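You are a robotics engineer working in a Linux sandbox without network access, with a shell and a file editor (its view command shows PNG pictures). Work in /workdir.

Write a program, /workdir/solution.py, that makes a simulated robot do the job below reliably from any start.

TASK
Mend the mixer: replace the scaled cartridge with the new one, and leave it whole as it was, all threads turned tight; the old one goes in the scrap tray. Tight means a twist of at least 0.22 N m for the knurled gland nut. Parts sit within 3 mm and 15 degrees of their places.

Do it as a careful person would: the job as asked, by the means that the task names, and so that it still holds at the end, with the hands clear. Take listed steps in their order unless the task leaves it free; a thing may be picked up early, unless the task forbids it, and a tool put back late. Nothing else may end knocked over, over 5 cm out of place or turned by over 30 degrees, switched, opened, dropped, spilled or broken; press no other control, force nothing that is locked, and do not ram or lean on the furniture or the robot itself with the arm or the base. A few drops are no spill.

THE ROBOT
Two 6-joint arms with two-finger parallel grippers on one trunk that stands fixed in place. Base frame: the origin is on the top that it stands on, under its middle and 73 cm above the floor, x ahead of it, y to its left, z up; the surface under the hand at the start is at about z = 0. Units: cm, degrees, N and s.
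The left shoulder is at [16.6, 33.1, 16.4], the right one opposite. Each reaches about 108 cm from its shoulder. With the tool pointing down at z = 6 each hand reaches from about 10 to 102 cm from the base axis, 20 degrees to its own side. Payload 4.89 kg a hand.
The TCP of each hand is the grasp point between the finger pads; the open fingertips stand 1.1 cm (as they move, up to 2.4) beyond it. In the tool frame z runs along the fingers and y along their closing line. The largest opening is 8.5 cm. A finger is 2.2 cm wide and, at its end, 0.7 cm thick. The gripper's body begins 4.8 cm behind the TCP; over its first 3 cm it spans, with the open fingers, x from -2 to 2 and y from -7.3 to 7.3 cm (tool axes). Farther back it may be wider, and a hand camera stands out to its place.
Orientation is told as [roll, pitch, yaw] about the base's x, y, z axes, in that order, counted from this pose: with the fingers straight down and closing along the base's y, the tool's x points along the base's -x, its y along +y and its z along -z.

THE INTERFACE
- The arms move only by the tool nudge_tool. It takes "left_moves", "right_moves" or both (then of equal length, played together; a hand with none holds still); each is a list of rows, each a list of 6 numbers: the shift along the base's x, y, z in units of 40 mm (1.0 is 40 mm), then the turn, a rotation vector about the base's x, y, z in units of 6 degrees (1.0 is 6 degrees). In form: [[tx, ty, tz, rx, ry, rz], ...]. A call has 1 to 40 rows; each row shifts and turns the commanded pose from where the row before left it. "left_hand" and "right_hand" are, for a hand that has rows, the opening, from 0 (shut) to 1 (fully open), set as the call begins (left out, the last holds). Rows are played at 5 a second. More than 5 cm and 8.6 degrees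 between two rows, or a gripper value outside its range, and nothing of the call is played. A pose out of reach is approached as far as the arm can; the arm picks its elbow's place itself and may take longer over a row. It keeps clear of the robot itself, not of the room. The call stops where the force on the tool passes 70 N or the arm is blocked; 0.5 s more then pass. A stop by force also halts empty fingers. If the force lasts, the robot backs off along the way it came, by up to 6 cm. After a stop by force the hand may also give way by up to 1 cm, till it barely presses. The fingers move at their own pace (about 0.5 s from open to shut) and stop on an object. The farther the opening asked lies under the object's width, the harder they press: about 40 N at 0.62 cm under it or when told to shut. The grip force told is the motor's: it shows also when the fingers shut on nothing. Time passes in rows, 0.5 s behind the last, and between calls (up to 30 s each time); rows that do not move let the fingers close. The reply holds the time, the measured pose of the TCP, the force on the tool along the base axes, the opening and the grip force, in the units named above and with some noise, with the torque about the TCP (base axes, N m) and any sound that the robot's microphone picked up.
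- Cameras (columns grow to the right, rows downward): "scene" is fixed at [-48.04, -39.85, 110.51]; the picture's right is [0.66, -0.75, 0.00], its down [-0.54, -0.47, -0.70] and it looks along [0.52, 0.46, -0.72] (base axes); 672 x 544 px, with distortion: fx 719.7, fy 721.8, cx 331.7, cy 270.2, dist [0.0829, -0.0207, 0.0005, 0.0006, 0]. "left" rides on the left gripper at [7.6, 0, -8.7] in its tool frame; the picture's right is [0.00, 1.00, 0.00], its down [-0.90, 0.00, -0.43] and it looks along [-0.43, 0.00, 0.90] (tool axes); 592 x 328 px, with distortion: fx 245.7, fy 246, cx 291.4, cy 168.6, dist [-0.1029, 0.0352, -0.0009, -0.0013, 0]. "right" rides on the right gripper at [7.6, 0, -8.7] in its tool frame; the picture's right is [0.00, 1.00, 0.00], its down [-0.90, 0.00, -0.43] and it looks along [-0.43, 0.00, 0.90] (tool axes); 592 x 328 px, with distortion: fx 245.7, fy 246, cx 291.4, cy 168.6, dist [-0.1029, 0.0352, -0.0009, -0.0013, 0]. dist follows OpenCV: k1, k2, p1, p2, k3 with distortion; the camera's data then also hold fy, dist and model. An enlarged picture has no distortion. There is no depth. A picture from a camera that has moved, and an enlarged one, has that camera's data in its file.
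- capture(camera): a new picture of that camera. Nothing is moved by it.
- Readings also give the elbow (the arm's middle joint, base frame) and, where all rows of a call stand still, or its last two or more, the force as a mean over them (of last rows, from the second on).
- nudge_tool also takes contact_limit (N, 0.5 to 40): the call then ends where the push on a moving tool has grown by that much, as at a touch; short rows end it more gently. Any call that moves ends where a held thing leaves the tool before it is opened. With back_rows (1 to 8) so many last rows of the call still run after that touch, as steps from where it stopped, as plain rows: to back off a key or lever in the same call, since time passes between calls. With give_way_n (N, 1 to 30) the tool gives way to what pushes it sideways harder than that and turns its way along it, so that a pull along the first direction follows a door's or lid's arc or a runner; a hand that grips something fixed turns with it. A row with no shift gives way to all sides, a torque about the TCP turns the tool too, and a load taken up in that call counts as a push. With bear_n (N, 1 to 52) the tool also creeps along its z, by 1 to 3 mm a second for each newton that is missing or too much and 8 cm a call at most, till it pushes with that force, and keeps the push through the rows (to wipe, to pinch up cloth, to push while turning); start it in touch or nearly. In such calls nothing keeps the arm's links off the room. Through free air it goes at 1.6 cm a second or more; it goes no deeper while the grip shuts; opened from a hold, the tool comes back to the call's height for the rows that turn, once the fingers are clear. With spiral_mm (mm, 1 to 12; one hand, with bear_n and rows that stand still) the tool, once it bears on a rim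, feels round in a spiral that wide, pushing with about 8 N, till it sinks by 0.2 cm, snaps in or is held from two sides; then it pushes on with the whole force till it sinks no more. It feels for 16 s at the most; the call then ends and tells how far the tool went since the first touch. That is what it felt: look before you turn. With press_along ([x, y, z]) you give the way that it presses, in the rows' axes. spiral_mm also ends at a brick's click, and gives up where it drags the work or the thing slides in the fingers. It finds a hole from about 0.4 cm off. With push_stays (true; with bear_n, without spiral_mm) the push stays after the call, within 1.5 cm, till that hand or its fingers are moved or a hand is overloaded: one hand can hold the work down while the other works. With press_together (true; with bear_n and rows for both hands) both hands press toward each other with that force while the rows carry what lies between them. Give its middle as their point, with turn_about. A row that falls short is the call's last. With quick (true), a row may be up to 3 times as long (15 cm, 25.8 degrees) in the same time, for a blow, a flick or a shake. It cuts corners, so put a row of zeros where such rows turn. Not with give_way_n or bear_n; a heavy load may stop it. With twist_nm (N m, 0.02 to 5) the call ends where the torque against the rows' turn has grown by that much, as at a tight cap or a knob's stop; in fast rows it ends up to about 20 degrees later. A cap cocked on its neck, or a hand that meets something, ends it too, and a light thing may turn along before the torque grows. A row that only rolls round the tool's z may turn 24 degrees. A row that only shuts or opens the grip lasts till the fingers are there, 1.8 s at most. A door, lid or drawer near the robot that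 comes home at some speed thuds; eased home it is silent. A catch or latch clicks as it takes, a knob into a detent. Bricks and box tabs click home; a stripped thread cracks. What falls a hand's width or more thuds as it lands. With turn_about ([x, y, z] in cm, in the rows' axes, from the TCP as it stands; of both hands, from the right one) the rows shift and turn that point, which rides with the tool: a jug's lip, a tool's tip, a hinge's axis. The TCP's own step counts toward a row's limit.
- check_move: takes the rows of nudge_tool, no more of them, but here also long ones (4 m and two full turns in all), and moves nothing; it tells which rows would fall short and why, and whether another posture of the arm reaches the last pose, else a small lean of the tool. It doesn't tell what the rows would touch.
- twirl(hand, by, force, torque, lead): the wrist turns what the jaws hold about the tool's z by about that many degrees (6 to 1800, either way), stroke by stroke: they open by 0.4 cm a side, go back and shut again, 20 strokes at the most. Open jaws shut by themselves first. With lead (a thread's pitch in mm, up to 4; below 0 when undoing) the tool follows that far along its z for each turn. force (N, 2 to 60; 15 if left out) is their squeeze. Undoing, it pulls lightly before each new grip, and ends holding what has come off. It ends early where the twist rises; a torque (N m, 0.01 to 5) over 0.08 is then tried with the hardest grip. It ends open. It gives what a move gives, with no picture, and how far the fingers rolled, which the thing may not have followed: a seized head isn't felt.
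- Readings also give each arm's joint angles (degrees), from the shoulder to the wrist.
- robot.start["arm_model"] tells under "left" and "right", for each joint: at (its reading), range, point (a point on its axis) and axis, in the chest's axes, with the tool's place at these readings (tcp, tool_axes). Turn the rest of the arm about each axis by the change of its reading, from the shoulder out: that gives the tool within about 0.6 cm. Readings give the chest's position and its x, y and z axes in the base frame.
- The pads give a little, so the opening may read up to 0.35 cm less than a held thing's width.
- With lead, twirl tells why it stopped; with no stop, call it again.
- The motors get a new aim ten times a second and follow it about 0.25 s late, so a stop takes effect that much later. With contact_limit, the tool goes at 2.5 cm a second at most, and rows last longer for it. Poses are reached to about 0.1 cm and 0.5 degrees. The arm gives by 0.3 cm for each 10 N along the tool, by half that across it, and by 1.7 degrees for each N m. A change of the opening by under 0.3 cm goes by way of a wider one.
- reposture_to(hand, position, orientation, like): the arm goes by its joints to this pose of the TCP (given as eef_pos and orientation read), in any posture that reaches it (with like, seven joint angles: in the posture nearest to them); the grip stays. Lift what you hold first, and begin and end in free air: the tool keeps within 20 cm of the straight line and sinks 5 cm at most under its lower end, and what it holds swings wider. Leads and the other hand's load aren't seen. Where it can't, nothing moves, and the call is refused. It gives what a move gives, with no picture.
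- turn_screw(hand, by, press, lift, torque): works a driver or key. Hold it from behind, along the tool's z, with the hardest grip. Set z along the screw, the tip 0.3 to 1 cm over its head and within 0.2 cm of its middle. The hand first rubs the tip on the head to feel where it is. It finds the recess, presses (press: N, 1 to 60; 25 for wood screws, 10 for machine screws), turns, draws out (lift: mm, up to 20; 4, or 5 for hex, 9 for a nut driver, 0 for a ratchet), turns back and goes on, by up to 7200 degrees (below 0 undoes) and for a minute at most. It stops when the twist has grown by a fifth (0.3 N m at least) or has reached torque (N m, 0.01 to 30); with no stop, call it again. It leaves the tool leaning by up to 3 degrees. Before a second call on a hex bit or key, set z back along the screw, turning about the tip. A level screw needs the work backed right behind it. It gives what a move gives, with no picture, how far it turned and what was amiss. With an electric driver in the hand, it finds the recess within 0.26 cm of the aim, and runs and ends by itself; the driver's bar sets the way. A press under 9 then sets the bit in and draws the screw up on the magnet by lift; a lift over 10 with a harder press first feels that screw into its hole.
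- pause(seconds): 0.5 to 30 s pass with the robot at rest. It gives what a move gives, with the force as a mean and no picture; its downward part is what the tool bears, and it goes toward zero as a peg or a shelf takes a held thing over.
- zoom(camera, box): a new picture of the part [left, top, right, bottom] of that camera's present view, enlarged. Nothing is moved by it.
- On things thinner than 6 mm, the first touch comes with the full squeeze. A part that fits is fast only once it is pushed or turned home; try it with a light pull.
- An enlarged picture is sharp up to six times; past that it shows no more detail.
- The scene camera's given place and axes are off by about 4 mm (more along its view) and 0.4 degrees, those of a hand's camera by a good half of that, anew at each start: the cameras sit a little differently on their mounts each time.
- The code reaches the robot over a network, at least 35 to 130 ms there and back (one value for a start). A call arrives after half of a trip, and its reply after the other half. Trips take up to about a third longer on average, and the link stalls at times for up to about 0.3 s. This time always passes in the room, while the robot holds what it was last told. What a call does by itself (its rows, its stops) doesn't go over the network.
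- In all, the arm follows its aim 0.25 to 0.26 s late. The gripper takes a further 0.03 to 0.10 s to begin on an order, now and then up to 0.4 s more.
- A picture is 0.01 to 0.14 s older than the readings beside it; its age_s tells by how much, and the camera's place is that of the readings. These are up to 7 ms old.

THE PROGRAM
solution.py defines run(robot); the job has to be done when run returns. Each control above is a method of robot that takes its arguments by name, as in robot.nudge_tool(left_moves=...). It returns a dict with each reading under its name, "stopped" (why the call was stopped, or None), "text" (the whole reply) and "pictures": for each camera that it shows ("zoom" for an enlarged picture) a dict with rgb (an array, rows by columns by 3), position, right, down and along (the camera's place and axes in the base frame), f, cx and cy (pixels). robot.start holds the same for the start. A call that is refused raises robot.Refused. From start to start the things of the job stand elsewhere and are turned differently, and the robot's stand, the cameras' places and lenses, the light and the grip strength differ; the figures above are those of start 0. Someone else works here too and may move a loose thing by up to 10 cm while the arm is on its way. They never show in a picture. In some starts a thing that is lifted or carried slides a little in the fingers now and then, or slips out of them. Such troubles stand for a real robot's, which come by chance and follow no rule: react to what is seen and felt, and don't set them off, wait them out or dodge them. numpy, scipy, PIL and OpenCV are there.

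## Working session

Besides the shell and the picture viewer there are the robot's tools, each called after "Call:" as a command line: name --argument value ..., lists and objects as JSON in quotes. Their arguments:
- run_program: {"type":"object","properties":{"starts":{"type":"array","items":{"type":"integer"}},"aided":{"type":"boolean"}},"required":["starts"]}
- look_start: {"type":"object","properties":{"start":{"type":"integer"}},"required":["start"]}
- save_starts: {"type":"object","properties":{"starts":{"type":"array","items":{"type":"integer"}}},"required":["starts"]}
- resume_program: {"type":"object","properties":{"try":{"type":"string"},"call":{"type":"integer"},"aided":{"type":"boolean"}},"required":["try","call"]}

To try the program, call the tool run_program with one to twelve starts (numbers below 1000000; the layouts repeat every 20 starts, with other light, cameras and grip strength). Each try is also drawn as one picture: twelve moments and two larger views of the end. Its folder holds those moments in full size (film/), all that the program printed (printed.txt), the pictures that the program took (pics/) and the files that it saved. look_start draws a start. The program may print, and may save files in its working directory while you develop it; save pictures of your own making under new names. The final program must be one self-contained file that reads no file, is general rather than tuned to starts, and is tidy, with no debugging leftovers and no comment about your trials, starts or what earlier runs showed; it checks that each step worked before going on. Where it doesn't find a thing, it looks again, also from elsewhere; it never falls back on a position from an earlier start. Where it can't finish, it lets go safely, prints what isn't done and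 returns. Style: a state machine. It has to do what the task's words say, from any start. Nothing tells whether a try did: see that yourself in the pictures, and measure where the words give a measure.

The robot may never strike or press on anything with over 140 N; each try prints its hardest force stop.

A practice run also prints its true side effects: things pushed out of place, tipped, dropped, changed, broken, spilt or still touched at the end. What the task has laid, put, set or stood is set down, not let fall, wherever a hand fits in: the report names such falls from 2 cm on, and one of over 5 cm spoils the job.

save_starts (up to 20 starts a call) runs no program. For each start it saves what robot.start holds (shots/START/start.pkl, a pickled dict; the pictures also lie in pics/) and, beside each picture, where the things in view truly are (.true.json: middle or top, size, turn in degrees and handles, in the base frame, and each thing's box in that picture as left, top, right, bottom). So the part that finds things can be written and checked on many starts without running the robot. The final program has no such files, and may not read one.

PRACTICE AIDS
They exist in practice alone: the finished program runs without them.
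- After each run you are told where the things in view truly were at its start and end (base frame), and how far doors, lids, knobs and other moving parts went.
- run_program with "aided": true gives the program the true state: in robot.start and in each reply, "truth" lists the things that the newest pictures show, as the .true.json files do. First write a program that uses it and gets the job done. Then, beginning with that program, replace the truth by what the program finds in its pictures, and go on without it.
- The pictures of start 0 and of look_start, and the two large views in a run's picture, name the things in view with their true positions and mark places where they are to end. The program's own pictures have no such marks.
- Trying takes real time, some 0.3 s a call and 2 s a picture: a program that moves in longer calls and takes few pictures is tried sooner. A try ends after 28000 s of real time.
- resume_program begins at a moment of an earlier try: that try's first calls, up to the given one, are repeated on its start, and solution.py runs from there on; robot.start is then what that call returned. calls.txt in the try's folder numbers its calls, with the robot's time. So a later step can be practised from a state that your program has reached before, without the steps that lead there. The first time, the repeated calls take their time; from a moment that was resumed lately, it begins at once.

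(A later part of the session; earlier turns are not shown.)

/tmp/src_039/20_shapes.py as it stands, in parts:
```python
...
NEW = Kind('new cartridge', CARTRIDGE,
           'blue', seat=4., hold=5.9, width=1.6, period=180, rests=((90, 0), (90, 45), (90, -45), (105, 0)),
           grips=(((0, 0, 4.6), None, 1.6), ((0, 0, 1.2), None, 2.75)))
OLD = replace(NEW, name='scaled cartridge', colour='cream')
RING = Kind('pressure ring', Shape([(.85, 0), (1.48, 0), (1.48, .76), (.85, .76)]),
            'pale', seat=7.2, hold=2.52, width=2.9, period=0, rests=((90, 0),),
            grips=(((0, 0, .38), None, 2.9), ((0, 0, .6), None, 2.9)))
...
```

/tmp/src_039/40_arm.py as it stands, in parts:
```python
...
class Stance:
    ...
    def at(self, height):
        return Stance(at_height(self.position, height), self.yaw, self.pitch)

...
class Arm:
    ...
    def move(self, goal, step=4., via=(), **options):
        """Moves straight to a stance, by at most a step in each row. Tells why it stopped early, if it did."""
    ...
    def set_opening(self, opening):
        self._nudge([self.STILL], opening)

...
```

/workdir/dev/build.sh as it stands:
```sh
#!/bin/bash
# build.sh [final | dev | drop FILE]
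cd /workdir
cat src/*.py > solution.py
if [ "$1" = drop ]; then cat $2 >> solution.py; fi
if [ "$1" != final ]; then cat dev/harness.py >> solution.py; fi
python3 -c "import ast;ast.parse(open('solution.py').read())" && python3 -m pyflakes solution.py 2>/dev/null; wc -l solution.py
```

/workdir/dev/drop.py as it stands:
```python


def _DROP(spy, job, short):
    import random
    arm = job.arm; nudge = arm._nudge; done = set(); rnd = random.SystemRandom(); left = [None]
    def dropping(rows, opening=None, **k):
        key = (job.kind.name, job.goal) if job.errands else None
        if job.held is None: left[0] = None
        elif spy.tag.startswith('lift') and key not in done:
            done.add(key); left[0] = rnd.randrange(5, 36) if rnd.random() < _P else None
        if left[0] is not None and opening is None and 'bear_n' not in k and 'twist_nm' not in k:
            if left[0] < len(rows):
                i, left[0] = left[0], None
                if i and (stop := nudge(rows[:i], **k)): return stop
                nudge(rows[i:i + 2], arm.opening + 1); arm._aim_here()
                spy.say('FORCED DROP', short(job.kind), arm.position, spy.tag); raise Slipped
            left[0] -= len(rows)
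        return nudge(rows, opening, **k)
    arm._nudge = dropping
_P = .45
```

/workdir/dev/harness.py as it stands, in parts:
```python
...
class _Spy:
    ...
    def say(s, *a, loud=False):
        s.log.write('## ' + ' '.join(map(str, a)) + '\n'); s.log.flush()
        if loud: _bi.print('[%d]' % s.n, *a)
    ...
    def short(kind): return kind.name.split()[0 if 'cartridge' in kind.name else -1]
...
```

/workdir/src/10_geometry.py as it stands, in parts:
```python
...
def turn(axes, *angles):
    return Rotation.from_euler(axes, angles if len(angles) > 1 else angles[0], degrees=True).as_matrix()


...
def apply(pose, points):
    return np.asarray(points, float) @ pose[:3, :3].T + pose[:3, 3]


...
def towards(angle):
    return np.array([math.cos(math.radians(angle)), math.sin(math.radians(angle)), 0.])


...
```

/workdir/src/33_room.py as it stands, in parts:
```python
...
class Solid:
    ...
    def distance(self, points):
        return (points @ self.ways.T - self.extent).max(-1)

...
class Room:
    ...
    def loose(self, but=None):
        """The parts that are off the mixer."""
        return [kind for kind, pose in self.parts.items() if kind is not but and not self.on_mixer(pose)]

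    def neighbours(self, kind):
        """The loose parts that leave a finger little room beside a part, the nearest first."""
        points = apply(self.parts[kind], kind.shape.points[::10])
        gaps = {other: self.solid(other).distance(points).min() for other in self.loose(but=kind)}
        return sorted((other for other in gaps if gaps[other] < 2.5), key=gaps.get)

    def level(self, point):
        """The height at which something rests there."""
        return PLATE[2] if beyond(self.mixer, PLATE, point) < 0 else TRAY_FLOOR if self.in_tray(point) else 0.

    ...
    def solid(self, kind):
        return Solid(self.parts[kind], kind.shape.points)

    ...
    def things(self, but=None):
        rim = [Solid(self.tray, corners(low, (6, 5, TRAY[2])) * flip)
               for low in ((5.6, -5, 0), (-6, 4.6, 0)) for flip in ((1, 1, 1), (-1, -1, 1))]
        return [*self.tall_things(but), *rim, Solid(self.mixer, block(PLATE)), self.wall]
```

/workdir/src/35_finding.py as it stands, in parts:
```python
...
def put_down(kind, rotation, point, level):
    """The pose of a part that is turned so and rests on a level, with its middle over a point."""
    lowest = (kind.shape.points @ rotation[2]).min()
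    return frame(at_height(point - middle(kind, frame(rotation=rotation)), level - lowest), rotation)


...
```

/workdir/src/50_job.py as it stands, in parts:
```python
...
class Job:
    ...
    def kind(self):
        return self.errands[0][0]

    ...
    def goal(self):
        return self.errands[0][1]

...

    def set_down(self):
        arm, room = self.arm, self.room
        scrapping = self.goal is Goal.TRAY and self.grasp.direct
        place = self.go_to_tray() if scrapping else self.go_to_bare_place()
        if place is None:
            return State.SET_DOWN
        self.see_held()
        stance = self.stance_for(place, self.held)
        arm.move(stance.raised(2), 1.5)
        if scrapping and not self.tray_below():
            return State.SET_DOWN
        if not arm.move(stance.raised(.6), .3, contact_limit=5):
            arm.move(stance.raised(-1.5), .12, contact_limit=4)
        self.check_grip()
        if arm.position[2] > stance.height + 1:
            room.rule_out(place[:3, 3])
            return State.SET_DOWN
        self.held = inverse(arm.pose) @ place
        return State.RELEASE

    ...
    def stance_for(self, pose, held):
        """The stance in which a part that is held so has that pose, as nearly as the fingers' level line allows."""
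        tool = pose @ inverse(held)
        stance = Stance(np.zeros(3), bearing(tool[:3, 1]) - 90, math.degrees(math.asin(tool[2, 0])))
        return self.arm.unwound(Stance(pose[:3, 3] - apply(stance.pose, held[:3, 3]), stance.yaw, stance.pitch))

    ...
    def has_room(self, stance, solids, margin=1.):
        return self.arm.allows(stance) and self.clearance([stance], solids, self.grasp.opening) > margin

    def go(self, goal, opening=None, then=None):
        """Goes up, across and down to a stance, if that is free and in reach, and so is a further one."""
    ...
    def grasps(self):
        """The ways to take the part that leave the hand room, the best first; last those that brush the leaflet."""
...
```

Call:
run_program --starts '[400,412,413,414,415,416,417,418,419,420,422,427]' --aided true

```text
start 400: the program ran to its end; ended at 834 s after 605 calls; force stops 0; side effects: none; picture: runs/045_start400/film.png
truly, at the start (base frame, cm): new cartridge middle [9.2, 16.3, 3.2], turned 48.0 degrees; mixer lever middle [22.0, 20.0, 10.0], turned -90.0 degrees; chrome dome middle [24.0, 20.0, 6.9], turned -90.0 degrees; scrap tray top [25.0, -1.6, 0.4], turned 17.0 degrees; scrap tray middle [25.0, -1.6, 1.3], turned 17.0 degrees; mixer leaflet middle [51.1, 28.3, 13.3], turned -95.0 degrees
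truly, at the end (base frame, cm): mixer lever middle [22.1, 20.0, 10.0], turned -90.0 degrees; chrome dome middle [24.0, 20.0, 6.9], turned -133.0 degrees; scaled cartridge middle [25.0, -1.4, 3.6], turned -87.0 degrees; scrap tray top [25.0, -1.6, 0.4], turned 17.0 degrees; mixer leaflet middle [51.1, 28.3, 13.3], turned -95.0 degrees; scrap tray middle [25.0, -1.6, 1.3], turned 17.0 degrees
[86] STACK dome on lever
[86] The dome slipped from the fingers.
[194] STACK nut on dome
[194] The gland nut slipped from the fingers.
[241] STACK ring on nut
[241] The pressure ring slipped from the fingers.
[264] STACK ring on lever
[264] The pressure ring slipped from the fingers.
[309] STACK scaled on ring
[309] The scaled cartridge slipped from the fingers.
[356] STACK new on nut
[356] The new cartridge slipped from the fingers.
[408] STACK ring on nut
[408] The pressure ring slipped from the fingers.
[550] The gland nut took a twist of 0.30 N m.
[605] Done: the mixer is whole with its new cartridge, and the scaled one is in the tray.
[605] t 833.7 real 1147 extra: reco:dome-tab#86 sear:dome-tab#89 ap gr li se sear:dome-tab#119 ap appr:dome-tab#128 gr li se re ch reco:nut-tab#194 sear:nut-tab#197 ap gr li se reco:ring-tab#241 sear:ring-tab#244 ap gr li reco:ring-tab#264 sear:ring-tab#267 ap gr li se reco:scaled-tra#309 sear:scaled-tra#312 ap gr li se reco:new-mix#356 sear:new-mix#359 ap gr li in reco:ring-mix#408 sear:ring-mix#411 ap gr li in

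start 412: the program ran to its end; ended at 714 s after 545 calls; force stops 0; side effects: none; picture: runs/045_start412/film.png
truly, at the start (base frame, cm): new cartridge middle [44.9, 18.1, 3.2], turned 87.0 degrees; mixer lever middle [32.0, 15.0, 10.0], turned -90.0 degrees; chrome dome middle [34.0, 15.0, 6.9], turned -90.0 degrees; scrap tray top [32.2, -14.1, 0.4], turned -79.0 degrees; mixer leaflet middle [59.2, 22.1, 13.3], turned -93.0 degrees; scrap tray middle [32.2, -14.1, 1.3], turned -79.0 degrees
truly, at the end (base frame, cm): new cartridge middle [34.0, 15.0, 7.2], turned 90.0 degrees; mixer lever middle [32.0, 14.9, 10.0], turned -90.0 degrees; chrome dome middle [34.0, 15.0, 6.9], turned 0.0 degrees; scaled cartridge middle [32.0, -14.1, 3.6], turned -88.0 degrees; scrap tray top [32.2, -14.1, 0.4], turned -79.0 degrees; mixer leaflet middle [59.2, 22.1, 13.3], turned -93.0 degrees; scrap tray middle [32.2, -14.1, 1.3], turned -79.0 degrees
[84] STACK dome on lever
[84] The dome slipped from the fingers.
[170] STACK nut on lever
[170] The gland nut slipped from the fingers.
[238] The pressure ring slipped from the fingers.
[260] STACK ring on lever
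[260] The pressure ring slipped from the fingers.
[330] STACK new on dome
[330] The new cartridge slipped from the fingers.
[375] STACK ring on nut
[375] The pressure ring slipped from the fingers.
[489] The gland nut took a twist of 0.27 N m.
[545] Done: the mixer is whole with its new cartridge, and the scaled one is in the tray.
[545] t 714.2 real 991 extra: reco:dome-tab#84 sear:dome-tab#87 ap gr li se reco:nut-tab#170 sear:nut-tab#173 ap gr li se reco:ring-tab#238 sear:ring-tab#241 ap gr li reco:ring-tab#260 sear:ring-tab#263 ap gr li se reco:new-mix#330 sear:new-mix#333 ap gr li in reco:ring-mix#375 sear:ring-mix#378 ap gr li in

start 413: the program ran to its end; ended at 675 s after 513 calls; force stops 0; side effects: none; picture: runs/045_start413/film.png
truly, at the start (base frame, cm): new cartridge middle [40.3, 10.0, 3.2], turned -34.0 degrees; mixer lever middle [32.0, 10.0, 10.0], turned -90.0 degrees; chrome dome middle [34.0, 10.0, 6.9], turned -90.0 degrees; mixer leaflet middle [56.4, 3.4, 13.3], turned -97.0 degrees; scrap tray middle [29.6, -11.3, 1.3], turned -64.0 degrees
truly, at the end (base frame, cm): new cartridge middle [34.0, 10.0, 7.2], turned -89.0 degrees; mixer lever middle [32.0, 10.0, 10.0], turned -89.0 degrees; chrome dome middle [34.0, 10.0, 6.9], turned -88.0 degrees; scaled cartridge middle [29.5, -11.5, 3.6], turned -91.0 degrees; scrap tray top [29.6, -11.3, 0.4], turned -64.0 degrees; mixer leaflet middle [56.4, 3.4, 13.3], turned -97.0 degrees; scrap tray middle [29.6, -11.3, 1.3], turned -64.0 degrees
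[132] STACK nut on dome
[132] The gland nut slipped from the fingers.
[177] STACK ring on lever
[177] The pressure ring slipped from the fingers.
[200] STACK ring on lever
[200] The pressure ring slipped from the fingers.
[298] STACK ring on nut
[298] The pressure ring slipped from the fingers.
[459] The gland nut took a twist of 0.30 N m.
[513] Done: the mixer is whole with its new cartridge, and the scaled one is in the tray.
[513] t 674.5 real 903 extra: reco:nut-tab#132 sear:nut-tab#135 ap gr li se reco:ring-tab#177 sear:ring-tab#180 ap gr li reco:ring-tab#200 sear:ring-tab#203 ap gr li se reco:ring-mix#298 sear:ring-mix#301 ap gr li in

start 414: the program ran to its end; ended at 679 s after 524 calls; force stops 0; side effects: none; picture: runs/045_start414/film.png
truly, at the start (base frame, cm): new cartridge middle [30.2, -4.7, 3.2], turned -47.0 degrees; mixer lever middle [27.0, 10.0, 10.0], turned -90.0 degrees; chrome dome middle [29.0, 10.0, 6.9], turned -90.0 degrees; scrap tray top [17.5, -13.4, 0.4], turned 131.0 degrees; mixer leaflet middle [52.4, 9.9, 13.3], turned -78.0 degrees
truly, at the end (base frame, cm): mixer lever middle [27.1, 10.0, 10.0], turned -90.0 degrees; chrome dome middle [29.0, 10.0, 6.9], turned -89.0 degrees; scaled cartridge middle [17.9, -13.0, 3.6], turned -89.0 degrees; scrap tray top [17.5, -13.4, 0.4], turned 131.0 degrees; mixer leaflet middle [52.4, 9.9, 13.3], turned -78.0 degrees; scrap tray middle [17.5, -13.4, 1.3], turned 131.0 degrees
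[133] STACK nut on lever
[133] The gland nut slipped from the fingers.
[210] STACK ring on dome
[210] The pressure ring slipped from the fingers.
[232] STACK ring on dome
[232] The pressure ring slipped from the fingers.
[327] STACK ring on dome
[327] The pressure ring slipped from the fingers.
[470] The gland nut took a twist of 0.33 N m.
[524] Done: the mixer is whole with its new cartridge, and the scaled one is in the tray.
[524] t 679.4 real 971 extra: reco:nut-tab#133 sear:nut-tab#136 ap gr li se sear:nut-tab#166 ap gr li se re ch reco:ring-tab#210 sear:ring-tab#213 ap gr li reco:ring-tab#232 sear:ring-tab#235 ap gr li se reco:ring-mix#327 sear:ring-mix#330 ap gr li in

start 415: the program ran to its end; ended at 703 s after 511 calls; force stops 0; side effects: none; picture: runs/045_start415/film.png
truly, at the start (base frame, cm): new cartridge middle [20.2, -9.3, 3.2], turned -98.0 degrees; mixer lever middle [22.0, 5.0, 10.0], turned -90.0 degrees; chrome dome middle [24.0, 5.0, 6.9], turned -90.0 degrees; scrap tray top [32.1, -23.5, 0.4], turned -73.0 degrees; mixer leaflet middle [43.7, 14.1, 13.3], turned -72.0 degrees; scrap tray middle [32.1, -23.5, 1.3], turned -73.0 degrees
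truly, at the end (base frame, cm): mixer lever middle [22.1, 5.0, 10.0], turned -90.0 degrees; chrome dome middle [24.0, 5.0, 6.9], turned -89.0 degrees; scaled cartridge middle [32.0, -23.5, 3.6], turned -89.0 degrees; scrap tray top [32.1, -23.5, 0.4], turned -73.0 degrees; mixer leaflet middle [43.7, 14.1, 13.3], turned -72.0 degrees; scrap tray middle [32.1, -23.5, 1.3], turned -73.0 degrees
[159] STACK ring on lever
[159] The pressure ring slipped from the fingers.
[195] STACK ring on lever
[195] The pressure ring slipped from the fingers.
[284] STACK scaled on dome
[284] The scaled cartridge slipped from the fingers.
[354] STACK ring on nut
[354] The pressure ring slipped from the fingers.
[455] The gland nut took a twist of 0.35 N m.
[511] Done: the mixer is whole with its new cartridge, and the scaled one is in the tray.
[511] t 702.5 real 982 extra: reco:ring-tab#159 sear:ring-tab#162 ap gr li reco:ring-tab#195 sear:ring-tab#198 ap gr li se reco:scaled-tra#284 sear:scaled-tra#287 ap gr li se reco:ring-mix#354 sear:ring-mix#357 ap gr li in

start 416: the program ran to its end; ended at 889 s after 662 calls; force stops 0; side effects: none; picture: runs/045_start416/film.png
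truly, at the start (base frame, cm): new cartridge middle [31.0, 12.4, 3.2], turned -164.0 degrees; mixer lever middle [22.0, 5.0, 10.0], turned -90.0 degrees; chrome dome middle [24.0, 5.0, 6.9], turned -90.0 degrees; scrap tray top [20.1, -16.0, 0.4], turned -61.0 degrees; mixer leaflet middle [47.1, 2.7, 13.3], turned -88.0 degrees; scrap tray middle [20.1, -16.0, 1.3], turned -61.0 degrees
truly, at the end (base frame, cm): mixer lever middle [22.0, 5.0, 10.0], turned -90.0 degrees; chrome dome middle [24.0, 5.0, 6.9], turned 83.0 degrees; scaled cartridge middle [20.5, -16.0, 3.6], turned -89.0 degrees; scrap tray top [20.1, -16.0, 0.4], turned -61.0 degrees; mixer leaflet middle [47.1, 2.7, 13.3], turned -88.0 degrees; scrap tray middle [20.1, -16.0, 1.3], turned -61.0 degrees
[83] STACK dome on lever
[83] The dome slipped from the fingers.
[188] STACK nut on dome
[188] The gland nut slipped from the fingers.
[272] STACK ring on dome
[272] The pressure ring slipped from the fingers.
[294] STACK ring on lever
[294] The pressure ring slipped from the fingers.
[364] STACK new on lever
[364] The new cartridge slipped from the fingers.
[464] STACK ring on dome
[464] The pressure ring slipped from the fingers.
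[607] The gland nut took a twist of 0.28 N m.
[662] Done: the mixer is whole with its new cartridge, and the scaled one is in the tray.
[662] t 889.0 real 1241 extra: reco:dome-tab#83 sear:dome-tab#86 ap ap gr li se sear:dome-tab#116 appr:dome-tab#122 gr li se re ch reco:nut-tab#188 sear:nut-tab#191 ap gr li se sear:nut-tab#225 ap gr li se re ch reco:ring-tab#272 sear:ring-tab#275 ap gr li reco:ring-tab#294 sear:ring-tab#297 ap gr li se reco:new-mix#364 sear:new-mix#367 ap gr li ap gr li in re ch reco:ring-mix#464 sear:ring-mix#467 ap gr li in

start 417: the program ran to its end; ended at 919 s after 706 calls; force stops 0; side effects: none; picture: runs/045_start417/film.png
truly, at the start (base frame, cm): mixer lever middle [32.0, 10.0, 10.0], turned -90.0 degrees; chrome dome middle [34.0, 10.0, 6.9], turned -90.0 degrees; scrap tray top [33.9, -8.8, 0.4], turned 98.0 degrees; mixer leaflet middle [60.5, 15.1, 13.3], turned -82.0 degrees; scrap tray middle [33.9, -8.8, 1.3], turned 98.0 degrees
truly, at the end (base frame, cm): mixer lever middle [32.0, 10.0, 10.0], turned -91.0 degrees; chrome dome middle [34.0, 10.0, 6.9], turned 24.0 degrees; scaled cartridge middle [34.2, -8.6, 3.6], turned -89.0 degrees; scrap tray top [33.9, -8.8, 0.4], turned 98.0 degrees; mixer leaflet middle [60.5, 15.1, 13.3], turned -82.0 degrees; scrap tray middle [33.9, -8.8, 1.3], turned 98.0 degrees
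[88] STACK dome on lever
[88] The dome slipped from the fingers.
[206] STACK nut on lever
[206] The gland nut slipped from the fingers.
[254] STACK ring on nut
[254] The pressure ring slipped from the fingers.
[276] STACK ring on lever
[276] The pressure ring slipped from the fingers.
[321] STACK scaled on dome
[321] The scaled cartridge slipped from the fingers.
[354] The new cartridge is not seen where it was.
[400] STACK ring on nut
[400] The pressure ring slipped from the fingers.
[568] The gland nut took a twist of 0.25 N m.
[651] The gland nut took a twist of 0.33 N m.
[706] Done: the mixer is whole with its new cartridge, and the scaled one is in the tray.
[706] t 918.9 real 1258 extra: reco:dome-tab#88 sear:dome-tab#91 ap gr li se sear:dome-tab#120 ap appr:dome-tab#129 gr li se re ch reco:nut-tab#206 sear:nut-tab#209 ap gr li se reco:ring-tab#254 sear:ring-tab#257 ap gr li reco:ring-tab#276 sear:ring-tab#279 ap gr li se reco:scaled-tra#321 sear:scaled-tra#324 ap gr li se sear:new-mix#354 ap reco:ring-mix#400 sear:ring-mix#403 ap gr li in sc ti

start 418: the program ran to its end; ended at 935 s after 672 calls; force stops 0; side effects: none; picture: runs/045_start418/film.png
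truly, at the start (base frame, cm): new cartridge middle [10.5, 0.4, 3.2], turned -16.0 degrees; mixer lever middle [27.0, 15.0, 10.0], turned -90.0 degrees; chrome dome middle [29.0, 15.0, 6.9], turned -90.0 degrees; mixer leaflet middle [48.6, 23.8, 13.3], turned -99.0 degrees; scrap tray middle [24.1, -9.5, 1.3], turned 41.0 degrees
truly, at the end (base frame, cm): mixer lever middle [27.0, 14.9, 10.0], turned -90.0 degrees; chrome dome middle [29.0, 15.0, 6.9], turned -112.0 degrees; scaled cartridge middle [23.9, -9.6, 3.6], turned -88.0 degrees; scrap tray top [24.1, -9.5, 0.4], turned 41.0 degrees; mixer leaflet middle [48.6, 23.8, 13.3], turned -99.0 degrees; scrap tray middle [24.1, -9.5, 1.3], turned 41.0 degrees
[87] STACK dome on lever
[87] The dome slipped from the fingers.
[107] The dome is not seen where it was.
[203] STACK nut on lever
[203] The gland nut slipped from the fingers.
[283] STACK ring on dome
[283] The pressure ring slipped from the fingers.
[306] STACK ring on dome
[306] The pressure ring slipped from the fingers.
[351] STACK scaled on ring
[351] The scaled cartridge slipped from the fingers.
[424] STACK ring on dome
[424] The pressure ring slipped from the fingers.
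[592] The gland nut took a twist of 0.29 N m.
[672] Done: the mixer is whole with its new cartridge, and the scaled one is in the tray.
[672] t 934.9 real 1264 extra: reco:dome-tab#87 sear:dome-tab#90 ap sear:dome-tab#107 ap gr li se sear:dome-tab#134 appr:dome-tab#139 gr li se re ch reco:nut-tab#203 sear:nut-tab#206 ap gr li se sear:nut-tab#236 ap gr li se re ch reco:ring-tab#283 sear:ring-tab#286 ap gr li reco:ring-tab#306 sear:ring-tab#309 ap gr li se reco:scaled-tra#351 sear:scaled-tra#354 ap gr li se reco:ring-mix#424 sear:ring-mix#427 ap gr li in ap gr li re ch

start 419: the program ran to its end; ended at 839 s after 718 calls; force stops 0; side effects: none; picture: runs/045_start419/film.png
truly, at the start (base frame, cm): new cartridge middle [40.4, 5.2, 3.2], turned 158.0 degrees; mixer lever middle [32.0, 20.0, 10.0], turned -90.0 degrees; chrome dome middle [34.0, 20.0, 6.9], turned -90.0 degrees; scrap tray top [31.4, -8.7, 0.4], turned -52.0 degrees; mixer leaflet middle [58.1, 14.5, 13.3], turned -84.0 degrees; scrap tray middle [31.4, -8.7, 1.3], turned -52.0 degrees
truly, at the end (base frame, cm): new cartridge middle [34.0, 20.0, 7.2], turned 90.0 degrees; mixer lever middle [32.1, 20.0, 10.0], turned -90.0 degrees; chrome dome middle [34.0, 20.0, 6.9], turned 137.0 degrees; scaled cartridge middle [31.6, -8.5, 3.6], turned -88.0 degrees; scrap tray top [31.4, -8.7, 0.4], turned -52.0 degrees; mixer leaflet middle [58.1, 14.5, 13.3], turned -84.0 degrees; scrap tray middle [31.4, -8.7, 1.3], turned -52.0 degrees
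[85] STACK dome on lever
[85] The dome slipped from the fingers.
[281] STACK nut on dome
[281] The gland nut slipped from the fingers.
[359] STACK ring on nut
[359] The pressure ring slipped from the fingers.
[381] STACK ring on lever
[381] The pressure ring slipped from the fingers.
[426] STACK scaled on dome
[426] The scaled cartridge slipped from the fingers.
[496] STACK ring on nut
[496] The pressure ring slipped from the fingers.
[663] The gland nut took a twist of 0.32 N m.
[718] Done: the mixer is whole with its new cartridge, and the scaled one is in the tray.
[718] t 838.9 real 1159 extra: reco:dome-tab#85 sear:dome-tab#88 ap gr li se sear:dome-tab#176 ap gr li se re ch reco:nut-tab#281 sear:nut-tab#284 ap gr li se sear:nut-tab#313 ap gr li se re ch reco:ring-tab#359 sear:ring-tab#362 ap gr li reco:ring-tab#381 sear:ring-tab#384 ap gr li se reco:scaled-tra#426 sear:scaled-tra#429 ap gr li se reco:ring-mix#496 sear:ring-mix#499 ap gr li in

start 420: the program ran to its end; ended at 1020 s after 638 calls; force stops 0; side effects: none; picture: runs/045_start420/film.png
truly, at the start (base frame, cm): new cartridge middle [9.2, 16.3, 3.2], turned 48.0 degrees; mixer lever middle [22.0, 20.0, 10.0], turned -90.0 degrees; chrome dome middle [24.0, 20.0, 6.9], turned -90.0 degrees; scrap tray top [25.0, -1.6, 0.4], turned 17.0 degrees; mixer leaflet middle [51.1, 28.3, 13.3], turned -95.0 degrees; scrap tray middle [25.0, -1.6, 1.3], turned 17.0 degrees
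truly, at the end (base frame, cm): mixer lever middle [22.1, 20.0, 10.0], turned -90.0 degrees; chrome dome middle [24.0, 20.0, 6.9], turned 9.0 degrees; scaled cartridge middle [24.9, -1.5, 3.6], turned -79.0 degrees; scrap tray top [25.0, -1.6, 0.4], turned 17.0 degrees; mixer leaflet middle [51.1, 28.3, 13.3], turned -95.0 degrees; scrap tray middle [25.0, -1.6, 1.3], turned 17.0 degrees
[87] STACK dome on lever
[87] The dome slipped from the fingers.
[163] STACK nut on lever
[163] The gland nut slipped from the fingers.
[240] STACK ring on lever
[240] The pressure ring slipped from the fingers.
[266] STACK ring on dome
[266] The pressure ring slipped from the fingers.
[312] STACK scaled on nut
[312] The scaled cartridge slipped from the fingers.
[411] STACK new on nut
[411] The new cartridge slipped from the fingers.
[486] STACK ring on dome
[486] The pressure ring slipped from the fingers.
[581] The gland nut took a twist of 0.31 N m.
[638] Done: the mixer is whole with its new cartridge, and the scaled one is in the tray.
[638] t 1019.9 real 1333 extra: reco:dome-tab#87 sear:dome-tab#90 ap ap gr li se reco:nut-tab#163 sear:nut-tab#166 ap gr li se sear:nut-tab#196 ap gr li se re ch reco:ring-tab#240 sear:ring-tab#243 ap gr li reco:ring-tab#266 sear:ring-tab#269 ap gr li se reco:scaled-tra#312 sear:scaled-tra#315 ap gr li se reco:new-mix#411 sear:new-mix#414 ap gr li in reco:ring-mix#486 sear:ring-mix#489 ap gr li in

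start 422: the program ran to its end; ended at 817 s after 655 calls; force stops 0; side effects: none; picture: runs/045_start422/film.png
truly, at the start (base frame, cm): new cartridge middle [30.2, 32.4, 3.2], turned 69.0 degrees; mixer lever middle [32.0, 20.0, 10.0], turned -90.0 degrees; chrome dome middle [34.0, 20.0, 6.9], turned -90.0 degrees; scrap tray top [18.8, 4.2, 0.4], turned 100.0 degrees; mixer leaflet middle [54.5, 21.1, 13.3], turned -76.0 degrees; scrap tray middle [18.8, 4.2, 1.3], turned 100.0 degrees
truly, at the end (base frame, cm): new cartridge middle [34.0, 20.0, 7.2], turned -89.0 degrees; mixer lever middle [32.0, 20.0, 10.0], turned -90.0 degrees; chrome dome middle [34.0, 20.0, 6.9], turned -89.0 degrees; scaled cartridge middle [18.9, 4.5, 3.6], turned -77.0 degrees; mixer leaflet middle [54.5, 21.1, 13.3], turned -76.0 degrees; scrap tray middle [18.8, 4.2, 1.3], turned 100.0 degrees
[133] STACK nut on lever
[133] The gland nut slipped from the fingers.
[261] STACK ring on lever
[261] The pressure ring slipped from the fingers.
[286] STACK scaled on dome
[286] The scaled cartridge slipped from the fingers.
[331] STACK new on lever
[331] The new cartridge slipped from the fingers.
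[397] The pressure ring is not seen where it was.
[421] STACK ring on lever
[421] The pressure ring slipped from the fingers.
[575] The gland nut took a twist of 0.32 N m.
[655] Done: the mixer is whole with its new cartridge, and the scaled one is in the tray.
[655] t 817.2 real 1168 extra: reco:nut-tab#133 sear:nut-tab#136 ap gr li se sear:nut-tab#161 ap gr li se re ch reco:ring-tab#261 sear:ring-tab#264 reco:scaled-tra#286 sear:scaled-tra#289 ap gr li se reco:new-mix#331 sear:new-mix#334 ap gr li ap gr li in re ch sear:ring-mix#397 ap reco:ring-mix#421 sear:ring-mix#424 ap gr li in ap gr li re ch

start 427: the program ran to its end; ended at 800 s after 595 calls; force stops 0; side effects: none; picture: runs/045_start427/film.png
truly, at the start (base frame, cm): new cartridge middle [28.5, 32.4, 3.2], turned -173.0 degrees; mixer lever middle [32.0, 20.0, 10.0], turned -90.0 degrees; chrome dome middle [34.0, 20.0, 6.9], turned -90.0 degrees; mixer leaflet middle [57.2, 14.3, 13.3], turned -85.0 degrees
truly, at the end (base frame, cm): mixer lever middle [32.0, 20.0, 10.0], turned -90.0 degrees; chrome dome middle [34.0, 20.0, 6.9], turned -81.0 degrees; scaled cartridge middle [31.5, -2.1, 3.6], turned -75.0 degrees; scrap tray top [31.5, -2.2, 0.4], turned -70.0 degrees; mixer leaflet middle [57.2, 14.3, 13.3], turned -85.0 degrees; scrap tray middle [31.5, -2.2, 1.3], turned -70.0 degrees
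[84] STACK dome on lever
[84] The dome slipped from the fingers.
[154] STACK nut on dome
[154] The gland nut slipped from the fingers.
[200] The gland nut is not seen where it was.
[247] STACK ring on nut
[247] The pressure ring slipped from the fingers.
[270] STACK ring on lever
[270] The pressure ring slipped from the fingers.
[315] STACK scaled on lever
[315] The scaled cartridge slipped from the fingers.
[414] STACK ring on nut
[414] The pressure ring slipped from the fingers.
[539] The gland nut took a twist of 0.28 N m.
[595] Done: the mixer is whole with its new cartridge, and the scaled one is in the tray.
[595] t 800.5 real 1070 extra: reco:dome-tab#84 sear:dome-tab#87 ap gr li se reco:nut-tab#154 sear:nut-tab#157 ap gr li se sear:nut-tab#186 ap appr:nut-tab#195 sear:nut-tab#200 appr:nut-tab#206 gr li se re ch reco:ring-tab#247 sear:ring-tab#250 ap gr li reco:ring-tab#270 sear:ring-tab#273 ap gr li se reco:scaled-tra#315 sear:scaled-tra#318 ap gr li se ap gr li se re ch reco:ring-mix#414 sear:ring-mix#417 ap gr li in
```

```bash
cd /workdir; grep -c MAKE_WAY runs/045_start*/log.txt | tr '\n' ' '
{ sed 's/def _DROP/def _DROP1/; s/^_P = .*/_P = .3/' dev/drop.py; cat <<'EOF'


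def _DROP(spy, job, short):
    import random
    _DROP1(spy, job, short)
    rnd = random.SystemRandom(); done = set(); arm = job.arm; hemmed = [None]; grasps = job.grasps
    def few():
        if job.kind is hemmed[0] and job.room.neighbours(job.kind): return []
        return grasps()
    job.grasps = few
    def hook(name):
        f = getattr(job, name)
        def g():
            key = (short(job.kind), job.goal.name); room = job.room
            if job.grasp.direct and key not in done and key in (('scaled', 'TRAY'), ('ring', 'MIXER')):
                done.add(key)
                other = OLD if job.kind is RING and rnd.random() < .6 else rnd.choice([k for k in room.loose(but=job.kind) if k not in (NEW, OLD)])
                pose = room.parts[other]; solids = room.things(but=job.kind)
                for _ in range(300):
                    point = pose[:3, 3] + rnd.uniform(3, 4.6) * towards(rnd.uniform(0, 360))
                    place = put_down(job.kind, turn('z', rnd.uniform(0, 360)) @ job.grasp.resting, point, room.level(point) + .3)
                    stance = job.stance_for(place, job.held)
                    gap = room.solid(other).distance(apply(place, job.kind.shape.points)).min()
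                    if .4 < gap < 1.8 and job.has_room(stance, solids, .25) and job.go(stance.at(16), then=stance):
                        arm.move(stance, 1., contact_limit=5); arm.set_opening(job.grasp.opening); hemmed[0] = job.kind
                        spy.say('HEM', short(job.kind), 'by', short(other), loud=True); raise Slipped
            return f()
        setattr(job, name, g)
    hook('set_down'); hook('insert')
    mw = job.make_way
    def loud():
        r = mw(); spy.say('MAKE WAY ->', short(job.kind), r.name, loud=True); return r
    job.make_way = loud
EOF
} > dev/hem.py; dev/build.sh drop dev/hem.py
```

```text
runs/045_start400/log.txt:0 runs/045_start412/log.txt:0 runs/045_start413/log.txt:0 runs/045_start414/log.txt:0 runs/045_start415/log.txt:0 runs/045_start416/log.txt:0 runs/045_start417/log.txt:0 runs/045_start418/log.txt:0 runs/045_start419/log.txt:0 runs/045_start420/log.txt:0 runs/045_start422/log.txt:0 runs/045_start427/log.txt:0 1680 solution.py
```

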